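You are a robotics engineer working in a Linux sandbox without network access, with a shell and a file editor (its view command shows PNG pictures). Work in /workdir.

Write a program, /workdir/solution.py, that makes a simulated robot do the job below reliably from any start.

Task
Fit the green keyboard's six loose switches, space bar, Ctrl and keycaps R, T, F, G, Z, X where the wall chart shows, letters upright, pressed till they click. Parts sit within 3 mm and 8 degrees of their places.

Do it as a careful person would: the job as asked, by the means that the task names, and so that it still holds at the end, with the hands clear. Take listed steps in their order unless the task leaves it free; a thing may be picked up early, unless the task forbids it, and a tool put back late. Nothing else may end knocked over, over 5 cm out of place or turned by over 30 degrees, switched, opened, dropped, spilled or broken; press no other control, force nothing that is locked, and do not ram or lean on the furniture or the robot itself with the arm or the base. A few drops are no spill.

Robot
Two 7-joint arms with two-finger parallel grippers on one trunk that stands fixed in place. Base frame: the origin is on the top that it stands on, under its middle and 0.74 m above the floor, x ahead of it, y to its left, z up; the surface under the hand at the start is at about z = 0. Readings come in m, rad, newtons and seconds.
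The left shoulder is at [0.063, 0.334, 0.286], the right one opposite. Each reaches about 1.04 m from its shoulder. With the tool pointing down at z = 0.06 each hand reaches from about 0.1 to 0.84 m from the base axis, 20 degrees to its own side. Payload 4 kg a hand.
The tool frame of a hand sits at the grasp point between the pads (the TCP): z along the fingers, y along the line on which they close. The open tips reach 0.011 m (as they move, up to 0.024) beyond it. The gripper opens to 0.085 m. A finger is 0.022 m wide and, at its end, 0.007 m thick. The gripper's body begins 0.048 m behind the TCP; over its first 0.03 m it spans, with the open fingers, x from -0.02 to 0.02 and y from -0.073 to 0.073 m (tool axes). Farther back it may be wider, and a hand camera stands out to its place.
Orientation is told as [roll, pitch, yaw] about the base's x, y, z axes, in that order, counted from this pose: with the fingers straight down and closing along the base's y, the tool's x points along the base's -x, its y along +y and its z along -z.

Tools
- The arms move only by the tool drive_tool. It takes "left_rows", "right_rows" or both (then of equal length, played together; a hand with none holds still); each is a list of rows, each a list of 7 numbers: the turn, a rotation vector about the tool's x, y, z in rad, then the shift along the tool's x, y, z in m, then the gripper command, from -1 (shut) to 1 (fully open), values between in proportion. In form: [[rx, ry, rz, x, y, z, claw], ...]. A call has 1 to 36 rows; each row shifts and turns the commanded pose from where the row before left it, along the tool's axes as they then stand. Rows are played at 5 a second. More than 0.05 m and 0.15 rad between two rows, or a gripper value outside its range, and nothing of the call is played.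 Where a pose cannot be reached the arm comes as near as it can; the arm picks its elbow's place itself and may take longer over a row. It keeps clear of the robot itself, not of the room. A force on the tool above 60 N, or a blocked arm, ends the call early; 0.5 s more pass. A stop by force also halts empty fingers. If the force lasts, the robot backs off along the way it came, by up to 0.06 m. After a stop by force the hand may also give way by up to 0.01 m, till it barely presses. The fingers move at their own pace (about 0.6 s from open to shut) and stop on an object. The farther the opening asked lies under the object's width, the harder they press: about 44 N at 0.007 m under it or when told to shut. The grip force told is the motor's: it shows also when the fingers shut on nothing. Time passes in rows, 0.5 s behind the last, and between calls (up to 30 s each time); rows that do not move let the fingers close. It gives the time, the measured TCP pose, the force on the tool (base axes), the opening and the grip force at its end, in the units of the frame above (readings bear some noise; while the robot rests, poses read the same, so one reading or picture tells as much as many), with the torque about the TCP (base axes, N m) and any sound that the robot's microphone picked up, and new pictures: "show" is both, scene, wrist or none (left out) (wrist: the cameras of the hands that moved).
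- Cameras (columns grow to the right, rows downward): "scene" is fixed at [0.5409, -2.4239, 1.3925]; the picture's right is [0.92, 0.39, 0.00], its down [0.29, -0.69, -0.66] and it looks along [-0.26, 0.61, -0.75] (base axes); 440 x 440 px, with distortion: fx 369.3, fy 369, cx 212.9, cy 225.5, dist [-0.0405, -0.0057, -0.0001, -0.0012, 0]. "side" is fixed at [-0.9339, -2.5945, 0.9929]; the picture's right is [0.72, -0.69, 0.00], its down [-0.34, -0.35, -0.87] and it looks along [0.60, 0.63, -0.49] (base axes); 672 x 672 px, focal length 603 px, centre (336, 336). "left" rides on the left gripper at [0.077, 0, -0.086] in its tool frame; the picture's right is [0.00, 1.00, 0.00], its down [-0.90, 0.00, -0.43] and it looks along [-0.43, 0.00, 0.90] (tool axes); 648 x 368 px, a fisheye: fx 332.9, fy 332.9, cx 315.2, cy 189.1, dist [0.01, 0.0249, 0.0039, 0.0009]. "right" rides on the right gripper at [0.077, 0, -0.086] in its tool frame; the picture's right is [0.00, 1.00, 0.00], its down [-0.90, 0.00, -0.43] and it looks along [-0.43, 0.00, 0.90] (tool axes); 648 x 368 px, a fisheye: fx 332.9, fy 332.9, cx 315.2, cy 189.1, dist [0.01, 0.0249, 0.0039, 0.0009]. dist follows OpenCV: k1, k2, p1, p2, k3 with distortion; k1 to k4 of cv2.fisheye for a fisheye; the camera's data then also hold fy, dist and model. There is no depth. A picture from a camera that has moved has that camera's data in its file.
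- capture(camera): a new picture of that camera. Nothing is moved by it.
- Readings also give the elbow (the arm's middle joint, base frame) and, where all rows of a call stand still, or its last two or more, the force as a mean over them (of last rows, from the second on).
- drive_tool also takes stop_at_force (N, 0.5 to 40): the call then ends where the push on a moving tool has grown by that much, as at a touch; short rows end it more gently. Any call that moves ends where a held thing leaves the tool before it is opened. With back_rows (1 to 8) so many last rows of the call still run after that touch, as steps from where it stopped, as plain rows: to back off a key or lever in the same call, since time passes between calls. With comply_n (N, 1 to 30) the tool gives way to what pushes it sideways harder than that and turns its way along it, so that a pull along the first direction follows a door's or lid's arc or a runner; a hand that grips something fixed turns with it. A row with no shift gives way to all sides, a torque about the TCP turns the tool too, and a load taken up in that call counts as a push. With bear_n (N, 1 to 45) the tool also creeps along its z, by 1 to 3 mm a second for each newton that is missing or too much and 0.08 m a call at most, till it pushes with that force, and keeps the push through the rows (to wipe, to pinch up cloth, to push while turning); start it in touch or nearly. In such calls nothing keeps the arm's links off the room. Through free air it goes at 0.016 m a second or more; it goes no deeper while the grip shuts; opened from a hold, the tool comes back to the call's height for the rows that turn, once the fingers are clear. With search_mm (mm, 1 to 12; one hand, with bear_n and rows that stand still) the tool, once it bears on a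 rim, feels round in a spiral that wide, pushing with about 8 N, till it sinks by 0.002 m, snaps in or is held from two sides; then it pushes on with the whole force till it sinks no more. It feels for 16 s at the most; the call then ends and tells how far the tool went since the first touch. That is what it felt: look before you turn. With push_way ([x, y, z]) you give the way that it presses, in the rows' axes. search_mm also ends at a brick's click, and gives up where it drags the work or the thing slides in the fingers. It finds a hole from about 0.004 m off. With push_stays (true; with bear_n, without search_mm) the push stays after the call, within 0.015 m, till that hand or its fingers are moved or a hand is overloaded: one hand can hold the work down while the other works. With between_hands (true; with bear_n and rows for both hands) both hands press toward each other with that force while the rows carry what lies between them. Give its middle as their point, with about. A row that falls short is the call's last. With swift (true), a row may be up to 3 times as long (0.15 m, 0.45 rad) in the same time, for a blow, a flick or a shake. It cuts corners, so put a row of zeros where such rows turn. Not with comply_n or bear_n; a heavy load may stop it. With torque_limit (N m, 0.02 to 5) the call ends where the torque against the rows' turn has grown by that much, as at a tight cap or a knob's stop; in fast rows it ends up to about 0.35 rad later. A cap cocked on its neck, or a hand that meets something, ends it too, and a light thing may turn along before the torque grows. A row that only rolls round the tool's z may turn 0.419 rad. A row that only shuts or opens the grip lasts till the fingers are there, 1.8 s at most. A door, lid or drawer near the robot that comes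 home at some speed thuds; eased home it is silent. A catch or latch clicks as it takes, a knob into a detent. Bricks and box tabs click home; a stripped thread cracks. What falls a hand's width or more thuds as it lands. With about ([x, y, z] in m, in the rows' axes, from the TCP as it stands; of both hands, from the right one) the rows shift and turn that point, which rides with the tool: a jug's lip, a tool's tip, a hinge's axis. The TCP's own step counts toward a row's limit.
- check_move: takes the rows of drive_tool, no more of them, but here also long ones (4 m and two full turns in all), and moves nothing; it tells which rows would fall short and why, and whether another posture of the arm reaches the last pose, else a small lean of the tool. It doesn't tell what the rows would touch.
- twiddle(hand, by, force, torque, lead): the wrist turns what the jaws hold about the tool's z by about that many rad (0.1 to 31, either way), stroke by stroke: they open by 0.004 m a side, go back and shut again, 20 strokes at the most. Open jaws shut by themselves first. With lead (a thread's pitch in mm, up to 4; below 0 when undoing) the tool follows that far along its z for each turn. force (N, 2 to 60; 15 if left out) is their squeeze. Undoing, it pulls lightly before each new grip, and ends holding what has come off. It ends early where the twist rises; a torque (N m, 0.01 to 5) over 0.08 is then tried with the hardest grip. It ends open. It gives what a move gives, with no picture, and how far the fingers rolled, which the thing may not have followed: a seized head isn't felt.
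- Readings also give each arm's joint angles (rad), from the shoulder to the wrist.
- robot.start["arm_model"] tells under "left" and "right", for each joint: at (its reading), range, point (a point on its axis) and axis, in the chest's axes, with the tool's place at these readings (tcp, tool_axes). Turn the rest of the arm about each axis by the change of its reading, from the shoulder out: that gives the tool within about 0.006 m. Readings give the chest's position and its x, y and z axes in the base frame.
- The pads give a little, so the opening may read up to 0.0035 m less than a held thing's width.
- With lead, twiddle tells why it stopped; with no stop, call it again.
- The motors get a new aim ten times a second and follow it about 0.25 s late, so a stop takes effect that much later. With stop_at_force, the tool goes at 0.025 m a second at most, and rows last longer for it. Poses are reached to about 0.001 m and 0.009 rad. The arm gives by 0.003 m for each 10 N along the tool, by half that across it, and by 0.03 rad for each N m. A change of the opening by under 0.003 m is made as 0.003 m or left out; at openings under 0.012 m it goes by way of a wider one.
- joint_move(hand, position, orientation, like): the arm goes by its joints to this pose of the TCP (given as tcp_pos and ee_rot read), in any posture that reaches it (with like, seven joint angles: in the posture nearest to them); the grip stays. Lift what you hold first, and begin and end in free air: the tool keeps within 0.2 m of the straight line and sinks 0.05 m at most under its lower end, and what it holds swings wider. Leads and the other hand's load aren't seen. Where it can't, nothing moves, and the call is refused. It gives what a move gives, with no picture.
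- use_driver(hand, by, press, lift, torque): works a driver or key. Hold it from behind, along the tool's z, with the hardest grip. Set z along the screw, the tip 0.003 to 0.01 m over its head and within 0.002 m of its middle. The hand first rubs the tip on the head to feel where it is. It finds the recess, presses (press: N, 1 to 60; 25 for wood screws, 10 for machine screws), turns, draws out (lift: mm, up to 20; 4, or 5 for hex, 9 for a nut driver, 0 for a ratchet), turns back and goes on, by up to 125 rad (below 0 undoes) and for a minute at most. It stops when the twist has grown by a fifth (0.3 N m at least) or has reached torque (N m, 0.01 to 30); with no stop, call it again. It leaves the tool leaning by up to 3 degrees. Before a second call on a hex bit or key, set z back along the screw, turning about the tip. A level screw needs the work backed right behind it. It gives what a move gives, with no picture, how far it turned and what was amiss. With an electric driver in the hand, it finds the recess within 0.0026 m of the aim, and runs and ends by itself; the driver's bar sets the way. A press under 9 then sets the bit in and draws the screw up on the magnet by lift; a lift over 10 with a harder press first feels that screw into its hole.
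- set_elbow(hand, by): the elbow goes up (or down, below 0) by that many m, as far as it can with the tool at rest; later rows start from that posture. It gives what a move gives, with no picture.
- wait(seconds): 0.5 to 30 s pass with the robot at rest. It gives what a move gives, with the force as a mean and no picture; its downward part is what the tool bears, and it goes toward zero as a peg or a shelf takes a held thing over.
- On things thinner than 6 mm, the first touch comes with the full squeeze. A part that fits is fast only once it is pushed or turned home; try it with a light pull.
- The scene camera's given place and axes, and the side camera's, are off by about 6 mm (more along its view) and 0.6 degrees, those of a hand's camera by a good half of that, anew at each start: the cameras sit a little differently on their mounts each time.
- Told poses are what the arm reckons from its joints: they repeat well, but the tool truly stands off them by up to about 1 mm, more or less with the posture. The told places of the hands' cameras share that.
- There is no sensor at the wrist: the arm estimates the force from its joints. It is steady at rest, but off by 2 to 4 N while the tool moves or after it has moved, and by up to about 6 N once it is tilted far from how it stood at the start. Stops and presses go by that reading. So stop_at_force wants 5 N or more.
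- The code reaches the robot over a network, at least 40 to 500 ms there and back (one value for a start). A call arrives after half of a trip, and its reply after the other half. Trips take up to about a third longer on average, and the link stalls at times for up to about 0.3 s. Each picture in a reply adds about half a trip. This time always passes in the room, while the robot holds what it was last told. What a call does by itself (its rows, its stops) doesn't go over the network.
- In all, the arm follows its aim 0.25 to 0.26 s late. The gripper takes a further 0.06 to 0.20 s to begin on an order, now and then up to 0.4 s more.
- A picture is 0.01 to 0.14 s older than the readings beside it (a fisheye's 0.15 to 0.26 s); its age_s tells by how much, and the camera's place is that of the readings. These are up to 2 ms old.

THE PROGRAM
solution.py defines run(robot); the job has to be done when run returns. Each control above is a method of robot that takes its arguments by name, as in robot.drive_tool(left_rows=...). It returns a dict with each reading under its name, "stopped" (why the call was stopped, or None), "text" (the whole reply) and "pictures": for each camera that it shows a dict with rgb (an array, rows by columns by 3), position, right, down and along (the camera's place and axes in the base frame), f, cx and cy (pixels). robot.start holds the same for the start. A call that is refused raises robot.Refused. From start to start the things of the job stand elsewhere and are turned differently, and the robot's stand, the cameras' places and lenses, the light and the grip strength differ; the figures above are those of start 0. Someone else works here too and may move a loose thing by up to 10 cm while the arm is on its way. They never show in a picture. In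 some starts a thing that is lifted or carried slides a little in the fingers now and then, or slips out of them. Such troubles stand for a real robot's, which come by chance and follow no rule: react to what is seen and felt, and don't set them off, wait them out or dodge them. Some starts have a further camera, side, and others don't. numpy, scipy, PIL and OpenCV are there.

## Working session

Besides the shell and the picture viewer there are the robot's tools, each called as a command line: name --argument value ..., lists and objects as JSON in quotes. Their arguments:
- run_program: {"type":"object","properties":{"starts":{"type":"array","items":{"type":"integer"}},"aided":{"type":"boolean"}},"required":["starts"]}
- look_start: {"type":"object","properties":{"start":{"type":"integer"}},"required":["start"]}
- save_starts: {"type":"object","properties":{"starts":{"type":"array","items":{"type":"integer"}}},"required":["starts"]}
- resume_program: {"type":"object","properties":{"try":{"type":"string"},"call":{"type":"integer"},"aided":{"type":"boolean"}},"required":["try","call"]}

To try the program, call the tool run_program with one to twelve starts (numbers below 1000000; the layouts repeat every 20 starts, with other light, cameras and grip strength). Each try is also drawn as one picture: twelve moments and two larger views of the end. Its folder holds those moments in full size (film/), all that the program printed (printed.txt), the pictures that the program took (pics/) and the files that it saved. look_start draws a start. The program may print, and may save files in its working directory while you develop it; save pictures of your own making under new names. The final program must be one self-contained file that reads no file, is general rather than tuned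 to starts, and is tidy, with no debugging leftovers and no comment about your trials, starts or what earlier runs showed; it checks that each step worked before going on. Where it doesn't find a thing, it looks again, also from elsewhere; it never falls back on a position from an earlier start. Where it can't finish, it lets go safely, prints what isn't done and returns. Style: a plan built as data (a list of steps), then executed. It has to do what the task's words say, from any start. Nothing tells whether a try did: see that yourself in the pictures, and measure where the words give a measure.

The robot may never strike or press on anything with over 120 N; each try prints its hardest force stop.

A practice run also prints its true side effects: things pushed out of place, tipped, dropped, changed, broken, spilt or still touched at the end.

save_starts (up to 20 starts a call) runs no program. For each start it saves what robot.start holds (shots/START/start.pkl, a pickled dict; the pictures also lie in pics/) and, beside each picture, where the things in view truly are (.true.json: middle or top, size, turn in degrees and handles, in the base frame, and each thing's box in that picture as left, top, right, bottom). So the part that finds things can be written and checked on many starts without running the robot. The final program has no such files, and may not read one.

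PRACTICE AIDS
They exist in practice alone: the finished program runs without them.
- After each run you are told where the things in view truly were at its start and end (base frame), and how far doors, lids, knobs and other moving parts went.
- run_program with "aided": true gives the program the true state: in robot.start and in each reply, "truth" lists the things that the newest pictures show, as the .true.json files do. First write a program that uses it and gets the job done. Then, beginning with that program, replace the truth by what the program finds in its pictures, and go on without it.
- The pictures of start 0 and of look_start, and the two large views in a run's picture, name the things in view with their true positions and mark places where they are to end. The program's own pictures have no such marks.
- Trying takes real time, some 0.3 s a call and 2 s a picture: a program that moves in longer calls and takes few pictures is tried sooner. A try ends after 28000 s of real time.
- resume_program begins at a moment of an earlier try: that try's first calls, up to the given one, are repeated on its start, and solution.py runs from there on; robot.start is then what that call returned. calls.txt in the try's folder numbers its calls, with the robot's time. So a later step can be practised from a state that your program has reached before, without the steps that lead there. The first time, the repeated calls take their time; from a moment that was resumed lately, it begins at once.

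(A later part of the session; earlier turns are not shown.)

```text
truly, at the end (base frame, m): red key switch middle [0.315, -0.025, 0.014], turned -88.0 degrees; red key switch middle [0.314, -0.006, 0.014], turned -88.0 degrees; red key switch middle [0.315, -0.044, 0.014], turned -88.0 degrees; red key switch middle [0.316, -0.072, 0.014], turned -88.0 degrees; brown key switch middle [0.317, -0.1, 0.014], turned -88.0 degrees; brown key switch middle [0.295, 0.003, 0.014], turned -88.0 degrees; letter keycap middle [0.291, 0.098, 0.028], turned -86.0 degrees; letter keycap middle [0.292, 0.079, 0.028], turned -88.0 degrees; letter keycap middle [0.273, 0.093, 0.028], turned -88.0 degrees; letter keycap middle [0.273, 0.074, 0.028], turned -86.0 degrees; letter keycap middle [0.252, 0.14, 0.028], turned -88.0 degrees; letter keycap middle [0.253, 0.121, 0.028], turned -88.0 degrees; space bar middle [0.236, 0.061, 0.028], turned -91.0 degrees; control keycap middle [0.232, 0.179, 0.028], turned -91.0 degrees; home key socket middle [0.317, -0.1, 0.007], slid to -0.0 (shut 0.0, open 0.0); page up key socket middle [0.298, -0.101, 0.007], slid to -0.0 (shut 0.0, open 0.0)
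truly, parts that move: kettle lid turns from 0 (shut) to 82 (open) degrees: -0 at the start, -0 to -0 on the way, -0 at the end; home key socket slides from 0 (shut) to 0 (open) mm: -0 at the start, -0 to -0 on the way, -0 at the end; right key socket slides from 0 (shut) to 0 (open) mm: -0 at the start, -0 to -0 on the way, -0 at the end; end key socket slides from 0 (shut) to 0 (open) mm: -0 at the start, -0 to -0 on the way, -0 at the end; back key socket slides from 0 (shut) to 0 (open) mm: -0 at the start, -0 to 0.1 on the way, -0 at the end; backslash key socket slides from 0 (shut) to 0 (open) mm: -0 at the start, -0 to -0 on the way, -0 at the end; quote key socket slides from 0 (shut) to 0 (open) mm: -0 at the start, -0 to -0 on the way, -0 at the end; close bracket key socket slides from 0 (shut) to 0 (open) mm: -0 at the start, -0 to -0 on the way, -0 at the end
All parts are fitted.

start 104: the program ran to its end; ended at 1011 s after 643 calls; force stops 0; side effects: none; picture: runs/025_start104/film.png
truly, at the start (base frame, m): red key switch middle [0.382, 0.013, 0.01], turned -120.0 degrees; red key switch middle [0.384, -0.021, 0.01], turned -99.0 degrees; red key switch middle [0.388, -0.053, 0.01], turned -88.0 degrees; red key switch middle [0.414, 0.015, 0.01], turned -71.0 degrees; brown key switch middle [0.417, -0.015, 0.01], turned -74.0 degrees; brown key switch middle [0.42, -0.051, 0.01], turned -76.0 degrees; letter keycap middle [0.382, 0.167, 0.009], turned -67.0 degrees; letter keycap middle [0.382, 0.131, 0.009], turned -93.0 degrees; letter keycap middle [0.383, 0.099, 0.009], turned -72.0 degrees; letter keycap middle [0.417, 0.168, 0.009], turned -87.0 degrees; letter keycap middle [0.419, 0.133, 0.009],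 turned -71.0 degrees; letter keycap middle [0.418, 0.097, 0.009], turned -78.0 degrees; space bar middle [0.381, -0.203, 0.005], turned 90.0 degrees; control keycap middle [0.279, -0.306, 0.005], turned 53.0 degrees; kettle lid middle [0.611, 0.355, 0.215], turned to -0.0 degrees (shut 0.0, open 82.0); kettle switch middle [0.513, 0.303, 0.038], turned to 0.0 degrees (shut 0.0, open 14.0)
truly, at the end (base frame, m): red key switch middle [0.312, -0.006, 0.014], turned -88.0 degrees; red key switch middle [0.313, -0.025, 0.014], turned -88.0 degrees; red key switch middle [0.314, -0.044, 0.014], turned -88.0 degrees; red key switch middle [0.315, -0.072, 0.014], turned -88.0 degrees; brown key switch middle [0.316, -0.101, 0.014], turned -88.0 degrees; brown key switch middle [0.293, 0.003, 0.014], turned -88.0 degrees; letter keycap middle [0.289, 0.098, 0.028], turned -87.0 degrees; letter keycap middle [0.29, 0.079, 0.028], turned -87.0 degrees; letter keycap middle [0.27, 0.092, 0.028], turned -86.0 degrees; letter keycap middle [0.271, 0.073, 0.028], turned -87.0 degrees; letter keycap middle [0.249, 0.139, 0.028], turned -87.0 degrees; letter keycap middle [0.25, 0.12, 0.028], turned -87.0 degrees; space bar middle [0.233, 0.06, 0.028], turned 89.0 degrees; control keycap middle [0.228, 0.178, 0.028], turned -91.0 degrees; home key socket middle [0.316, -0.101, 0.007], slid to -0.0 (shut 0.0, open 0.0); page up key socket middle [0.297, -0.102, 0.007], slid to -0.0 (shut 0.0, open 0.0)
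truly, parts that move: kettle lid turns from 0 (shut) to 82 (open) degrees: -0 at the start, -0 to -0 on the way, -0 at the end; kettle switch turns from 0 (shut) to 14 (open) degrees: 0 at the start, 0 to 0 on the way, 0 at the end; home key socket slides from 0 (shut) to 0 (open) mm: -0 at the start, -0 to -0 on the way, -0 at the end; right key socket slides from 0 (shut) to 0 (open) mm: -0 at the start, -0 to -0 on the way, -0 at the end; end key socket slides from 0 (shut) to 0 (open) mm: -0 at the start, -0 to -0 on the way, -0 at the end; back key socket slides from 0 (shut) to 0 (open) mm: -0 at the start, -0 to -0 on the way, -0 at the end; backslash key socket slides from 0 (shut) to 0 (open) mm: -0 at the start, -0 to -0 on the way, -0 at the end; quote key socket slides from 0 (shut) to 0 (open) mm: -0 at the start, -0 to -0 on the way, -0 at the end
fit the red switch on -: the red is not felt where it was seen
All parts are fitted.

start 105: the program ran to its end; ended at 1236 s after 655 calls; force stops 0; side effects: none; picture: runs/025_start105/film.png
truly, at the start (base frame, m): red key switch middle [0.335, -0.026, 0.01], turned -115.0 degrees; red key switch middle [0.341, -0.061, 0.01], turned -93.0 degrees; red key switch middle [0.349, -0.092, 0.01], turned -82.0 degrees; red key switch middle [0.367, -0.021, 0.01], turned -65.0 degrees; brown key switch middle [0.373, -0.051, 0.01], turned -68.0 degrees; brown key switch middle [0.38, -0.087, 0.01], turned -71.0 degrees; letter keycap middle [0.327, 0.175, 0.009], turned -68.0 degrees; letter keycap middle [0.327, 0.139, 0.009], turned -94.0 degrees; letter keycap middle [0.328, 0.106, 0.009], turned -73.0 degrees; letter keycap middle [0.362, 0.175, 0.009], turned -88.0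 degrees; letter keycap middle [0.364, 0.14, 0.009], turned -73.0 degrees; letter keycap middle [0.362, 0.104, 0.009], turned -79.0 degrees; space bar middle [0.245, -0.249, 0.005], turned -45.0 degrees; control keycap middle [0.319, -0.165, 0.005], turned 132.0 degrees; kettle lid middle [0.561, 0.354, 0.215], turned to -0.0 degrees (shut 0.0, open 82.0); lid middle [0.66, 0.15, 0.21], turned -90.0 degrees
truly, at the end (base frame, m): red key switch middle [0.267, -0.005, 0.014], turned -87.0 degrees; red key switch middle [0.267, -0.024, 0.014], turned -87.0 degrees; red key switch middle [0.268, -0.043, 0.014], turned -87.0 degrees; red key switch middle [0.27, -0.072, 0.014], turned -87.0 degrees; brown key switch middle [0.271, -0.1, 0.014], turned -87.0 degrees; brown key switch middle [0.247, 0.003, 0.014], turned -87.0 degrees; letter keycap middle [0.243, 0.098, 0.028], turned -86.0 degrees; letter keycap middle [0.244, 0.079, 0.028], turned -88.0 degrees; letter keycap middle [0.224, 0.092, 0.028], turned -88.0 degrees; letter keycap middle [0.225, 0.073, 0.028], turned -88.0 degrees; letter keycap middle [0.203, 0.139, 0.028], turned -88.0 degrees; letter keycap middle [0.204, 0.12, 0.028], turned -88.0 degrees; space bar middle [0.187, 0.06, 0.028], turned -91.0 degrees; control keycap middle [0.182, 0.178, 0.028], turned -91.0 degrees; home key socket middle [0.271, -0.1, 0.007], slid to -0.0 (shut 0.0, open 0.0); back key socket middle [0.27, -0.072, 0.007], slid to -0.0 (shut 0.0, open 0.0)
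truly, parts that move: kettle lid turns from 0 (shut) to 82 (open) degrees: -0 at the start, -0 to -0 on the way, -0 at the end; desk fan vanes turns from 0 (shut) to 180 (open) degrees: 0 at the start, 0 to 0 on the way, 0 at the end; page up key socket slides from 0 (shut) to 0 (open) mm: -0 at the start, -0 to -0 on the way, -0 at the end; page down key socket slides from 0 (shut) to 0 (open) mm: -0 at the start, -0 to -0 on the way, -0 at the end; back key socket slides from 0 (shut) to 0 (open) mm: -0 at the start, -0 to -0 on the way, -0 at the end; backslash key socket slides from 0 (shut) to 0 (open) mm: -0 at the start, -0 to -0 on the way, -0 at the end; quote key socket slides from 0 (shut) to 0 (open) mm: -0 at the start, -0 to -0 on the way, -0 at the end; close bracket key socket slides from 0 (shut) to 0 (open) mm: -0 at the start, -0 to -0 on the way, -0 at the end
fit the G keycap: something is in the fingers' way
All parts are fitted.

start 106: the program ran to its end; ended at 1159 s after 667 calls; force stops 0; side effects: none; picture: runs/025_start106/film.png
truly, at the start (base frame, m): red key switch middle [0.386, -0.007, 0.01], turned -127.0 degrees; red key switch middle [0.385, -0.041, 0.01], turned -105.0 degrees; red key switch middle [0.386, -0.074, 0.01], turned -94.0 degrees; red key switch middle [0.419, -0.008, 0.01], turned -78.0 degrees; brown key switch middle [0.418, -0.039, 0.01], turned -81.0 degrees; brown key switch middle [0.417, -0.075, 0.01], turned -83.0 degrees; letter keycap middle [0.382, 0.145, 0.009], turned -71.0 degrees; letter keycap middle [0.38, 0.109, 0.009], turned -96.0 degrees; letter keycap middle [0.38, 0.077, 0.009], turned -75.0 degrees; letter keycap middle [0.417, 0.144, 0.009], turned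 -91.0 degrees; letter keycap middle [0.417, 0.109, 0.009], turned -75.0 degrees; letter keycap middle [0.414, 0.073, 0.009], turned -81.0 degrees; space bar middle [0.239, -0.323, 0.005], turned -97.0 degrees; control keycap middle [0.259, -0.176, 0.005], turned 153.0 degrees; kettle lid middle [0.611, 0.354, 0.215], turned to -0.0 degrees (shut 0.0, open 82.0); keycap tray middle [0.4, 0.109, 0.009], turned -92.0 degrees
truly, at the end (base frame, m): red key switch middle [0.317, -0.006, 0.014], turned -87.0 degrees; red key switch middle [0.318, -0.025, 0.014], turned -87.0 degrees; red key switch middle [0.319, -0.044, 0.014], turned -88.0 degrees; red key switch middle [0.32, -0.073, 0.014], turned -87.0 degrees; brown key switch middle [0.322, -0.101, 0.014], turned -87.0 degrees; brown key switch middle [0.298, 0.002, 0.014], turned -87.0 degrees; letter keycap middle [0.294, 0.097, 0.028], turned -88.0 degrees; letter keycap middle [0.295, 0.078, 0.028], turned -88.0 degrees; letter keycap middle [0.275, 0.092, 0.028], turned -87.0 degrees; letter keycap middle [0.276, 0.073, 0.028], turned -88.0 degrees; letter keycap middle [0.254, 0.138, 0.028], turned -89.0 degrees; letter keycap middle [0.255, 0.119, 0.028], turned -88.0 degrees; space bar middle [0.238, 0.059, 0.028], turned 89.0 degrees; control keycap middle [0.233, 0.178, 0.028], turned -91.0 degrees; home key socket middle [0.322, -0.101, 0.007], slid to -0.0 (shut 0.0, open 0.0); page up key socket middle [0.303, -0.102, 0.007], slid to -0.0 (shut 0.0, open 0.0)
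truly, parts that move: kettle lid turns from 0 (shut) to 82 (open) degrees: -0 at the start, -0 to -0 on the way, -0 at the end; home key socket slides from 0 (shut) to 0 (open) mm: -0 at the start, -0 to -0 on the way, -0 at the end; right key socket slides from 0 (shut) to 0 (open) mm: -0 at the start, -0 to -0 on the way, -0 at the end; end key socket slides from 0 (shut) to 0 (open) mm: -0 at the start, -0 to -0 on the way, -0 at the end; back key socket slides from 0 (shut) to 0 (open) mm: -0 at the start, -0 to 0.3 on the way, -0 at the end; backslash key socket slides from 0 (shut) to 0 (open) mm: -0 at the start, -0 to -0 on the way, -0 at the end; quote key socket slides from 0 (shut) to 0 (open) mm: -0 at the start, -0 to -0 on the way, -0 at the end; close bracket key socket slides from 0 (shut) to 0 (open) mm: -0 at the start, -0 to -0 on the way, -0 at the end
fit the R keycap: something is in the fingers' way
All parts are fitted.

start 107: the program ran to its end; ended at 1252 s after 789 calls; force stops 0; side effects: none; picture: runs/025_start107/film.png
truly, at the start (base frame, m): red key switch middle [0.35, 0.025, 0.01], turned -121.0 degrees; red key switch middle [0.352, -0.009, 0.01], turned -99.0 degrees; red key switch middle [0.356, -0.042, 0.01], turned -88.0 degrees; red key switch middle [0.382, 0.027, 0.01], turned -72.0 degrees; brown key switch middle [0.385, -0.004, 0.01], turned -75.0 degrees; brown key switch middle [0.388, -0.04, 0.01], turned -77.0 degrees; letter keycap middle [0.326, 0.186, 0.009], turned -69.0 degrees; letter keycap middle [0.325, 0.15, 0.009], turned -95.0 degrees; letter keycap middle [0.325, 0.118, 0.009], turned -74.0 degrees; letter keycap middle [0.361, 0.186, 0.009], turned -89.0 degrees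; letter keycap middle [0.362, 0.151, 0.009], turned -74.0 degrees; letter keycap middle [0.36, 0.115, 0.009], turned -80.0 degrees; space bar middle [0.21, -0.184, 0.005], turned 88.0 degrees; control keycap middle [0.335, -0.101, 0.005], turned 112.0 degrees; kettle lid middle [0.561, 0.405, 0.215], turned to -0.0 degrees (shut 0.0, open 82.0); lid middle [0.66, 0.2, 0.21], turned -90.0 degrees
truly, at the end (base frame, m): red key switch middle [0.266, 0.045, 0.014], turned -88.0 degrees; red key switch middle [0.267, 0.026, 0.014], turned -88.0 degrees; red key switch middle [0.268, 0.007, 0.014], turned -88.0 degrees; red key switch middle [0.269, -0.021, 0.014], turned -88.0 degrees; brown key switch middle [0.27, -0.05, 0.014], turned -88.0 degrees; brown key switch middle [0.247, 0.054, 0.014], turned -88.0 degrees; letter keycap middle [0.243, 0.149, 0.028], turned -88.0 degrees; letter keycap middle [0.244, 0.13, 0.028], turned -87.0 degrees; letter keycap middle [0.224, 0.143, 0.028], turned -88.0 degrees; letter keycap middle [0.225, 0.124, 0.028], turned -85.0 degrees; letter keycap middle [0.203, 0.19, 0.028], turned -88.0 degrees; letter keycap middle [0.204, 0.171, 0.028], turned -88.0 degrees; space bar middle [0.188, 0.111, 0.028], turned 89.0 degrees; control keycap middle [0.183, 0.229, 0.028], turned -90.0 degrees; home key socket middle [0.27, -0.05, 0.007], slid to -0.0 (shut 0.0, open 0.0); page up key socket middle [0.251, -0.051, 0.007], slid to -0.0 (shut 0.0, open 0.0)
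truly, parts that move: kettle lid turns from 0 (shut) to 82 (open) degrees: -0 at the start, -0 to -0 on the way, -0 at the end; desk fan vanes turns from 0 (shut) to 180 (open) degrees: 0 at the start, 0 to 0 on the way, 0 at the end; page down key socket slides from 0 (shut) to 0 (open) mm: -0 at the start, -0 to -0 on the way, -0 at the end; page up key socket slides from 0 (shut) to 0 (open) mm: -0 at the start, -0 to -0 on the way, -0 at the end; switch stem slides from 0 (shut) to 3 (open) mm: -0 at the start, -0 to 3.2 on the way, -0 at the end; back key socket slides from 0 (shut) to 0 (open) mm: -0 at the start, -0 to -0 on the way, -0 at the end; backslash key socket slides from 0 (shut) to 0 (open) mm: -0 at the start, -0 to -0 on the way, -0 at the end; quote key socket slides from 0 (shut) to 0 (open) mm: -0 at the start, -0 to -0 on the way, -0 at the end
fit the R keycap: something is in the fingers' way
fit the R keycap: something is in the fingers' way
fit the R keycap: something is in the fingers' way
fit the R keycap: the jaws closed on nothing
All parts are fitted.

start 108: the program ran to its end; ended at 1133 s after 720 calls; force stops 0; side effects: none; picture: runs/025_start108/film.png
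truly, at the start (base frame, m): red key switch middle [0.336, 0.091, 0.01], turned -122.0 degrees; red key switch middle [0.338, 0.057, 0.01], turned -100.0 degrees; red key switch middle [0.341, 0.024, 0.01], turned -89.0 degrees; red key switch middle [0.368, 0.092, 0.01], turned -73.0 degrees; brown key switch middle [0.37, 0.062, 0.01], turned -76.0 degrees; brown key switch middle [0.373, 0.025, 0.01], turned -78.0 degrees; letter keycap middle [0.34, 0.255, 0.009], turned -67.0 degrees; letter keycap middle [0.341, 0.219, 0.009], turned -92.0 degrees; letter keycap middle [0.343, 0.186, 0.009], turned -71.0 degrees; letter keycap middle [0.375, 0.256, 0.009], turned -87.0 degrees; letter keycap middle [0.378, 0.221, 0.009], turned -71.0 degrees; letter keycap middle [0.377, 0.185, 0.009], turned -77.0 degrees; space bar middle [0.192, -0.129, 0.005], turned 28.0 degrees; control keycap middle [0.296, -0.113, 0.005], turned -111.0 degrees; kettle lid middle [0.561, 0.454, 0.215], turned to -0.0 degrees (shut 0.0, open 82.0); kettle middle [0.56, 0.426, 0.114], turned -90.0 degrees
truly, at the end (base frame, m): red key switch middle [0.268, 0.057, 0.014], turned -87.0 degrees; red key switch middle [0.268, 0.076, 0.014], turned -87.0 degrees; red key switch middle [0.267, 0.095, 0.014], turned -87.0 degrees; red key switch middle [0.27, 0.029, 0.014], turned -88.0 degrees; brown key switch middle [0.247, 0.104, 0.014], turned -87.0 degrees; brown key switch middle [0.271, 0.0, 0.014], turned -88.0 degrees; letter keycap middle [0.243, 0.199, 0.028], turned -89.0 degrees; letter keycap middle [0.244, 0.18, 0.028], turned -88.0 degrees; letter keycap middle [0.224, 0.193, 0.028], turned -86.0 degrees; letter keycap middle [0.225, 0.174, 0.028], turned -83.0 degrees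; letter keycap middle [0.203, 0.24, 0.028], turned -88.0 degrees; letter keycap middle [0.204, 0.221, 0.028], turned -88.0 degrees; space bar middle [0.188, 0.161, 0.028], turned 89.0 degrees; control keycap middle [0.183, 0.279, 0.028], turned -91.0 degrees; home key socket middle [0.271, 0.0, 0.007], slid to -0.0 (shut 0.0, open 0.0); page up key socket middle [0.252, -0.001, 0.007], slid to -0.0 (shut 0.0, open 0.0)
truly, parts that move: kettle lid turns from 0 (shut) to 82 (open) degrees: -0 at the start, -0 to -0 on the way, -0 at the end; desk fan vanes turns from 0 (shut) to 180 (open) degrees: 0 at the start, 0 to 0 on the way, 0 at the end; volume down button slides from 0 (shut) to 2 (open) mm: -0 at the start, -0 to -0 on the way, -0 at the end; page down key socket slides from 0 (shut) to 0 (open) mm: -0 at the start, -0 to -0 on the way, -0 at the end; page up key socket slides from 0 (shut) to 0 (open) mm: -0 at the start, -0 to -0 on the way, -0 at the end; back key socket slides from 0 (shut) to 0 (open) mm: -0 at the start, -0 to -0 on the way, -0 at the end; backslash key socket slides from 0 (shut) to 0 (open) mm: -0 at the start, -0 to -0 on the way, -0 at the end; quote key socket slides from 0 (shut) to 0 (open) mm: -0 at the start, -0 to -0 on the way, -0 at the end
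fit the R keycap: something is in the fingers' way
All parts are fitted.

start 109: the program ran to its end; ended at 1009 s after 641 calls; force stops 0; side effects: none; picture: runs/025_start109/film.png
truly, at the start (base frame, m): red key switch middle [0.382, 0.011, 0.01], turned -115.0 degrees; red key switch middle [0.387, -0.023, 0.01], turned -93.0 degrees; red key switch middle [0.395, -0.055, 0.01], turned -82.0 degrees; red key switch middle [0.414, 0.016, 0.01], turned -66.0 degrees; brown key switch middle [0.419, -0.014, 0.01], turned -69.0 degrees; brown key switch middle [0.426, -0.05, 0.01], turned -71.0 degrees; letter keycap middle [0.385, 0.18, 0.009], turned -65.0 degrees; letter keycap middle [0.386, 0.144, 0.009], turned -91.0 degrees; letter keycap middle [0.389, 0.111, 0.009], turned -70.0 degrees; letter keycap middle [0.419, 0.182, 0.009], turned -85.0 degrees; letter keycap middle [0.423, 0.147, 0.009], turned -69.0 degrees; letter keycap middle [0.424, 0.111, 0.009], turned -76.0 degrees; space bar middle [0.207, -0.225, 0.005], turned -1.0 degrees; control keycap middle [0.319, -0.154, 0.005], turned -74.0 degrees; kettle lid middle [0.611, 0.355, 0.215], turned to -0.0 degrees (shut 0.0, open 82.0); kettle middle [0.61, 0.327, 0.114], turned -90.0 degrees
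truly, at the end (base frame, m): red key switch middle [0.314, -0.005, 0.014], turned -87.0 degrees; red key switch middle [0.315, -0.024, 0.014], turned -87.0 degrees; red key switch middle [0.316, -0.043, 0.014], turned -88.0 degrees; red key switch middle [0.317, -0.072, 0.014], turned -87.0 degrees; brown key switch middle [0.319, -0.1, 0.014], turned -87.0 degrees; brown key switch middle [0.295, 0.003, 0.014], turned -87.0 degrees; letter keycap middle [0.291, 0.098, 0.028], turned -87.0 degrees; letter keycap middle [0.292, 0.079, 0.028], turned -88.0 degrees; letter keycap middle [0.272, 0.093, 0.028], turned -87.0 degrees; letter keycap middle [0.273, 0.074, 0.028], turned -88.0 degrees; letter keycap middle [0.251, 0.139, 0.028], turned -88.0 degrees; letter keycap middle [0.252, 0.12, 0.028], turned -88.0 degrees; space bar middle [0.235, 0.06, 0.028], turned 90.0 degrees; control keycap middle [0.23, 0.179, 0.028], turned -91.0 degrees; home key socket middle [0.319, -0.1, 0.007], slid to -0.0 (shut 0.0, open 0.0); page up key socket middle [0.3, -0.101, 0.007], slid to -0.0 (shut 0.0, open 0.0)
truly, parts that move: kettle lid turns from 0 (shut) to 82 (open) degrees: -0 at the start, -0 to -0 on the way, -0 at the end; home key socket slides from 0 (shut) to 0 (open) mm: -0 at the start, -0 to -0 on the way, -0 at the end; right key socket slides from 0 (shut) to 0 (open) mm: -0 at the start, -0 to -0 on the way, -0 at the end; end key socket slides from 0 (shut) to 0 (open) mm: -0 at the start, -0 to -0 on the way, -0 at the end; back key socket slides from 0 (shut) to 0 (open) mm: -0 at the start, -0 to -0 on the way, -0 at the end; backslash key socket slides from 0 (shut) to 0 (open) mm: -0 at the start, -0 to -0 on the way, -0 at the end; quote key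 socket slides from 0 (shut) to 0 (open) mm: -0 at the start, -0 to -0 on the way, -0 at the end; close bracket key socket slides from 0 (shut) to 0 (open) mm: -0 at the start, -0 to -0 on the way, -0 at the end
fit the R keycap: something is in the fingers' way
All parts are fitted.

start 110: the program ran to its end; ended at 1203 s after 605 calls; force stops 0; side effects: none; picture: runs/025_start110/film.png
truly, at the start (base frame, m): red key switch middle [0.338, 0.119, 0.01], turned -118.0 degrees; red key switch middle [0.342, 0.085, 0.01], turned -96.0 degrees; red key switch middle [0.348, 0.053, 0.01], turned -85.0 degrees; red key switch middle [0.37, 0.123, 0.01], turned -69.0 degrees; brown key switch middle [0.374, 0.092, 0.01], turned -72.0 degrees; brown key switch middle [0.379, 0.056, 0.01], turned -74.0 degrees; letter keycap middle [0.339, 0.262, 0.009], turned -73.0 degrees; letter keycap middle [0.336, 0.226, 0.009], turned -99.0 degrees; letter keycap middle [0.334, 0.193, 0.009], turned -78.0 degrees; letter keycap middle [0.374, 0.259, 0.009], turned -93.0 degrees; letter keycap middle [0.373, 0.224, 0.009], turned -77.0 degrees; letter keycap middle [0.368, 0.188, 0.009], turned -84.0 degrees; space bar middle [0.344, -0.068, 0.005], turned -112.0 degrees; control keycap middle [0.258, -0.06, 0.005], turned 119.0 degrees; kettle lid middle [0.561, 0.454, 0.215], turned to -0.0 degrees (shut 0.0, open 82.0); keycap middle [0.47, 0.02, 0.028], turned -81.0 degrees
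truly, at the end (base frame, m): red key switch middle [0.267, 0.056, 0.014], turned -87.0 degrees; red key switch middle [0.267, 0.075, 0.014], turned -87.0 degrees; red key switch middle [0.266, 0.094, 0.014], turned -87.0 degrees; red key switch middle [0.269, 0.028, 0.014], turned -87.0 degrees; brown key switch middle [0.246, 0.103, 0.014], turned -87.0 degrees; brown key switch middle [0.27, -0.001, 0.014], turned -87.0 degrees; letter keycap middle [0.242, 0.198, 0.028], turned -88.0 degrees; letter keycap middle [0.243, 0.179, 0.028], turned -88.0 degrees; letter keycap middle [0.223, 0.192, 0.028], turned -86.0 degrees; letter keycap middle [0.224, 0.173, 0.028], turned -88.0 degrees; letter keycap middle [0.202, 0.239, 0.028], turned -88.0 degrees; letter keycap middle [0.203, 0.22, 0.028], turned -87.0 degrees; space bar middle [0.187, 0.159, 0.028], turned -91.0 degrees; control keycap middle [0.181, 0.278, 0.028], turned -91.0 degrees; page up key socket middle [0.251, -0.002, 0.007], slid to -0.0 (shut 0.0, open 0.0); page down key socket middle [0.232, -0.003, 0.007], slid to -0.0 (shut 0.0, open 0.0)
truly, parts that move: kettle lid turns from 0 (shut) to 82 (open) degrees: -0 at the start, -0 to -0 on the way, -0 at the end; desk fan vanes turns from 0 (shut) to 180 (open) degrees: 0 at the start, 0 to 0 on the way, 0 at the end; volume down button slides from 0 (shut) to 2 (open) mm: -0 at the start, -0 to -0 on the way, -0 at the end; page down key socket slides from 0 (shut) to 0 (open) mm: -0 at the start, -0 to -0 on the way, -0 at the end; page up key socket slides from 0 (shut) to 0 (open) mm: -0 at the start, -0 to -0 on the way, -0 at the end; back key socket slides from 0 (shut) to 0 (open) mm: -0 at the start, -0 to 0.3 on the way, -0 at the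 end; backslash key socket slides from 0 (shut) to 0 (open) mm: -0 at the start, -0 to -0 on the way, -0 at the end; quote key socket slides from 0 (shut) to 0 (open) mm: -0 at the start, -0 to -0 on the way, -0 at the end
All parts are fitted.

start 111: the program ran to its end; ended at 1057 s after 674 calls; force stops 0; side effects: none; picture: runs/025_start111/film.png
truly, at the start (base frame, m): red key switch middle [0.36, 0.095, 0.01], turned -129.0 degrees; red key switch middle [0.358, 0.06, 0.01], turned -107.0 degrees; red key switch middle [0.357, 0.028, 0.01], turned -96.0 degrees; red key switch middle [0.393, 0.092, 0.01], turned -80.0 degrees; brown key switch middle [0.391, 0.061, 0.01], turned -83.0 degrees; brown key switch middle [0.389, 0.025, 0.01], turned -85.0 degrees; letter keycap middle [0.339, 0.262, 0.009], turned -73.0 degrees; letter keycap middle [0.336, 0.226, 0.009], turned -99.0 degrees; letter keycap middle [0.334, 0.194, 0.009], turned -78.0 degrees; letter keycap middle [0.374, 0.259, 0.009], turned -93.0 degrees; letter keycap middle [0.373, 0.224, 0.009], turned -77.0 degrees; letter keycap middle [0.368, 0.188, 0.009], turned -84.0 degrees; space bar middle [0.206, -0.15, 0.005], turned 56.0 degrees; control keycap middle [0.415, -0.033, 0.005], turned -72.0 degrees; kettle lid middle [0.561, 0.455, 0.215], turned to -0.0 degrees (shut 0.0, open 82.0); kettle middle [0.56, 0.427, 0.114], turned -90.0 degrees
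truly, at the end (base frame, m): red key switch middle [0.27, 0.057, 0.014], turned -87.0 degrees; red key switch middle [0.27, 0.076, 0.014], turned -88.0 degrees; red key switch middle [0.269, 0.095, 0.014], turned -88.0 degrees; red key switch middle [0.271, 0.028, 0.014], turned -88.0 degrees; brown key switch middle [0.249, 0.103, 0.014], turned -88.0 degrees; brown key switch middle [0.273, 0.0, 0.014], turned -88.0 degrees; letter keycap middle [0.245, 0.198, 0.028], turned -88.0 degrees; letter keycap middle [0.246, 0.179, 0.028], turned -88.0 degrees; letter keycap middle [0.227, 0.193, 0.028], turned -88.0 degrees; letter keycap middle [0.227, 0.174, 0.028], turned -88.0 degrees; letter keycap middle [0.206, 0.239, 0.028], turned -90.0 degrees; letter keycap middle [0.206, 0.22, 0.028], turned -88.0 degrees; space bar middle [0.19, 0.16, 0.028], turned 90.0 degrees; control keycap middle [0.185, 0.279, 0.028], turned -91.0 degrees; home key socket middle [0.273, 0.0, 0.007], slid to -0.0 (shut 0.0, open 0.0); page up key socket middle [0.254, -0.001, 0.007], slid to -0.0 (shut 0.0, open 0.0)
truly, parts that move: kettle lid turns from 0 (shut) to 82 (open) degrees: -0 at the start, -0 to -0 on the way, -0 at the end; desk fan vanes turns from 0 (shut) to 180 (open) degrees: 0 at the start, 0 to 0 on the way, 0 at the end; volume down button slides from 0 (shut) to 2 (open) mm: -0 at the start, -0 to -0 on the way, -0 at the end; page down key socket slides from 0 (shut) to 0 (open) mm: -0 at the start, -0 to -0 on the way, -0 at the end; page up key socket slides from 0 (shut) to 0 (open) mm: -0 at the start, -0 to -0 on the way, -0 at the end; switch stem slides from 0 (shut) to 3 (open) mm: -0 at the start, -0 to 3.2 on the way, -0 at the end; back key socket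 slides from 0 (shut) to 0 (open) mm: -0 at the start, -0 to -0 on the way, -0 at the end; backslash key socket slides from 0 (shut) to 0 (open) mm: -0 at the start, -0 to -0 on the way, -0 at the end
fit the R keycap: something is in the fingers' way
All parts are fitted.
```

```bash
cd /workdir; for s in 100 105 106 107; do echo "--- $s"; awk '/== R R 0/,/== T T 0/' runs/025_start$s/log.txt | cut -c1-260; done
```

```text
--- 100
#75 == R R 0 632.9
#76  seen R ('R', 0.93)
#79  pick R seen-shift [ 0.   0.  -0.2] turn [-90.   0.   0.] clear [-0.2  1.3]
#79   in [ 0.5  0.3 -0.2] 0.0
#79   in2 [ 1.4  0.7 -1.6] 4.6 17.1
#79 TROUBLE something is in the fingers' way [390.8 216.5  10.8] 
#79 == R R 1 673.6
#80  astray [390.4 220.2  13.6] ('R', 0.94, [389.6, 220.9, 13.6]) []
#81  seen R ('R', 0.94)
#82  pick R seen-shift [-0.2 -0.1 -0.3] turn [0. 0. 4.] clear [1.3 1.5]
#82   in [ 0.2  0.  -0.1] -0.4
#82   in2 [-0.1  0.5  0.4] -1.3 16.8
#82   shut [-0.2  0.6  0.3] 16.1 17.8
#83   kb 0.33 [0.2 0.5]
#83   hold [ 0.2 -0.6 -4.5] [-0.1 -0.  -4.5] 0.93 0.006
#83   set [-0.2 -0.2 -0.4] -1.3
#84   kb 0.29 [0.1 0. ]
#84   on key ('R', 0.94, [-0.3, -0.2], -0.1)
#84   press heard: snap [(16.2, 5.2), (16.1, 8.8), (15.9, 12.3), (15.1, 14.5)]
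#84 == T T 0 730.2
--- 105
#65 == R R 0 733.0
#66  seen R ('R', 0.93)
#69  pick R seen-shift [ 0.3  0.2 -0.4] turn [-90.   0.   0.] clear [0.2 1.5]
#69   in [-0.1  0.2 -0.3] 3.7
#69   in2 [0.3 0.2 0.1] 0.3 16.8
#69   shut [0.4 0.3 0. ] 16.3 18.6
#69 off turn [-0.011 -0.005  0.004]
#70   kb 0.19 [0.7 0.6]
#70   hold [ 4.6 -0.3 -4.2] [ 1.4  0.8 -4.2] 0.46 -0.135
#71   hold [ 4.6 -0.3 -4.2] [10.1  0.2 -4.2] 0.78 -0.009
#71   set [-0.6  0.3 -0.4] -0.6
#72   kb 0.26 [-0.5 -0.1]
#72   on key ('R', 0.92, [-0.1, -0.4], 1.8)
#72   press heard: snap [(16.4, 6.2), (16.2, 10.0), (15.9, 13.9), (15.0, 16.5)]
#72 == T T 0 818.5
--- 106
#63 == R R 0 702.0
#64  seen R ('R', 0.92)
#67  pick R seen-shift [ 0.3 -0.3 -0.6] turn [-90.   0.   0.] clear [-0.   1.3]
#67   in [ 0.5 -0.1 -0.4] 6.6
#67   in2 [ 1.2  0.9 -2. ] 7.9 17.2
#67 TROUBLE something is in the fingers' way [389.  142.   10.8] 
#67 == R R 1 746.7
#68  astray [388.2 145.9  13.6] ('R', 0.92, [386.8, 147.5, 13.6]) []
#69  seen R ('R', 0.92)
#70  pick R seen-shift [-0.  -0.3 -0.4] turn [0. 0. 4.] clear [1.3 1.8]
#70   in [ 0.3 -0.6  0.3] 1.9
#70   in2 [ 0.3 -0.2  0.3] 1.4 17.2
#70   shut [ 0.2 -0.1  0.2] 16.0 17.7
#71   kb 0.32 [1.  0.6]
#71   hold [-0.2  0.1 -4.4] [-0.6  0.2 -4.4] 0.92 -0.005
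#71   set [-0.2 -0.1 -0.4] 1.8
#72   kb 0.28 [0.1 0.2]
#72   on key ('R', 0.93, [0.2, -0.1], 0.3)
#72   press heard: snap [(16.4, 7.4), (16.1, 13.3), (15.4, 15.5)]
#72 == T T 0 805.8
--- 107
#67 == R R 0 649.2
#68  seen R ('R', 0.92)
#71  pick R seen-shift [-0.1 -0.  -0.2] turn [-90.   0.   0.] clear [-0.2  1.1]
#71   in [-0.7  0.3 -0.4] 7.9
#71   in2 [ 0.3  0.  -1.7] 8.6 17.5
#71 TROUBLE something is in the fingers' way [332.7 181.7  10.9] 
#71 == R R 1 688.7
#72  astray [332.7 186.4  13.6] ('R', 0.92, [332.1, 185.5, 13.6]) []
#73  seen R ('R', 0.92)
#74  pick R seen-shift [-0.2  0.1  0.1] turn [0. 0. 0.] clear [0.5 2.1]
#74   in [-0.7 -0.2 -0.3] 5.9
#74   in2 [-1.2  0.1 -2.3] 9.4 17.3
#74 TROUBLE something is in the fingers' way [332.9 177.4  11.8] 
#74 == R R 2 727.0
#75  astray [331.7 177.4  13.6] ('R', 0.92, [331.0, 175.3, 13.6]) []
#76  seen R ('R', 0.92)
#77  pick R seen-shift [ 0.6  0.2 -0.1] turn [0. 0. 0.] clear [0.4 2.1]
#77   in [-0.4  0.2 -0.4] 7.4
#77   in2 [-0.1  0.7 -2.6] 10.7 16.3
#77 TROUBLE something is in the fingers' way [331.3 167.8  11.9] 
#77 == R R 3 763.0
#78  astray [331.2 167.2  13.6] ('R', 0.93, [331.0, 166.3, 13.6]) []
#80   grab [-0.4 -0.3  0.7] [-89.   0.   0.] 24.3 5.6 False
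#80 TROUBLE the jaws closed on nothing [330.6 166.1  13.9] 
#80 == R R 4 792.6
#81  astray [331.2 167.2  13.6] ('R', 0.93, [331.0, 166.5, 13.6]) []
#82  seen R ('R', 0.94)
#83  pick R seen-shift [ 0.   0.3 -0.3] turn [-90.   0.  -4.] clear [1.5 0.7]
#83   in [-0.   0.5  0.1] 1.9
#83   in2 [-0.3  0.4  0.5] 0.9 16.8
#83   shut [-0.   0.1 -0.5] 16.1 17.3
#84   kb 0.2 [0.7 0.5]
#84   hold [ 0.  -0.1 -3.7] [ 0.   0.  -3.7] 0.84 -0.001
#84   set [-0.2  0.5  0.1] 0.1
#85   kb 0.29 [-0.5 -0.1]
#85   on key ('R', 0.93, [-0.2, -0.3], 1.0)
#85   press heard: snap [(16.8, 8.4), (16.6, 12.1), (16.4, 15.6), (15.3, 17.9)]
#85 == T T 0 850.8
```

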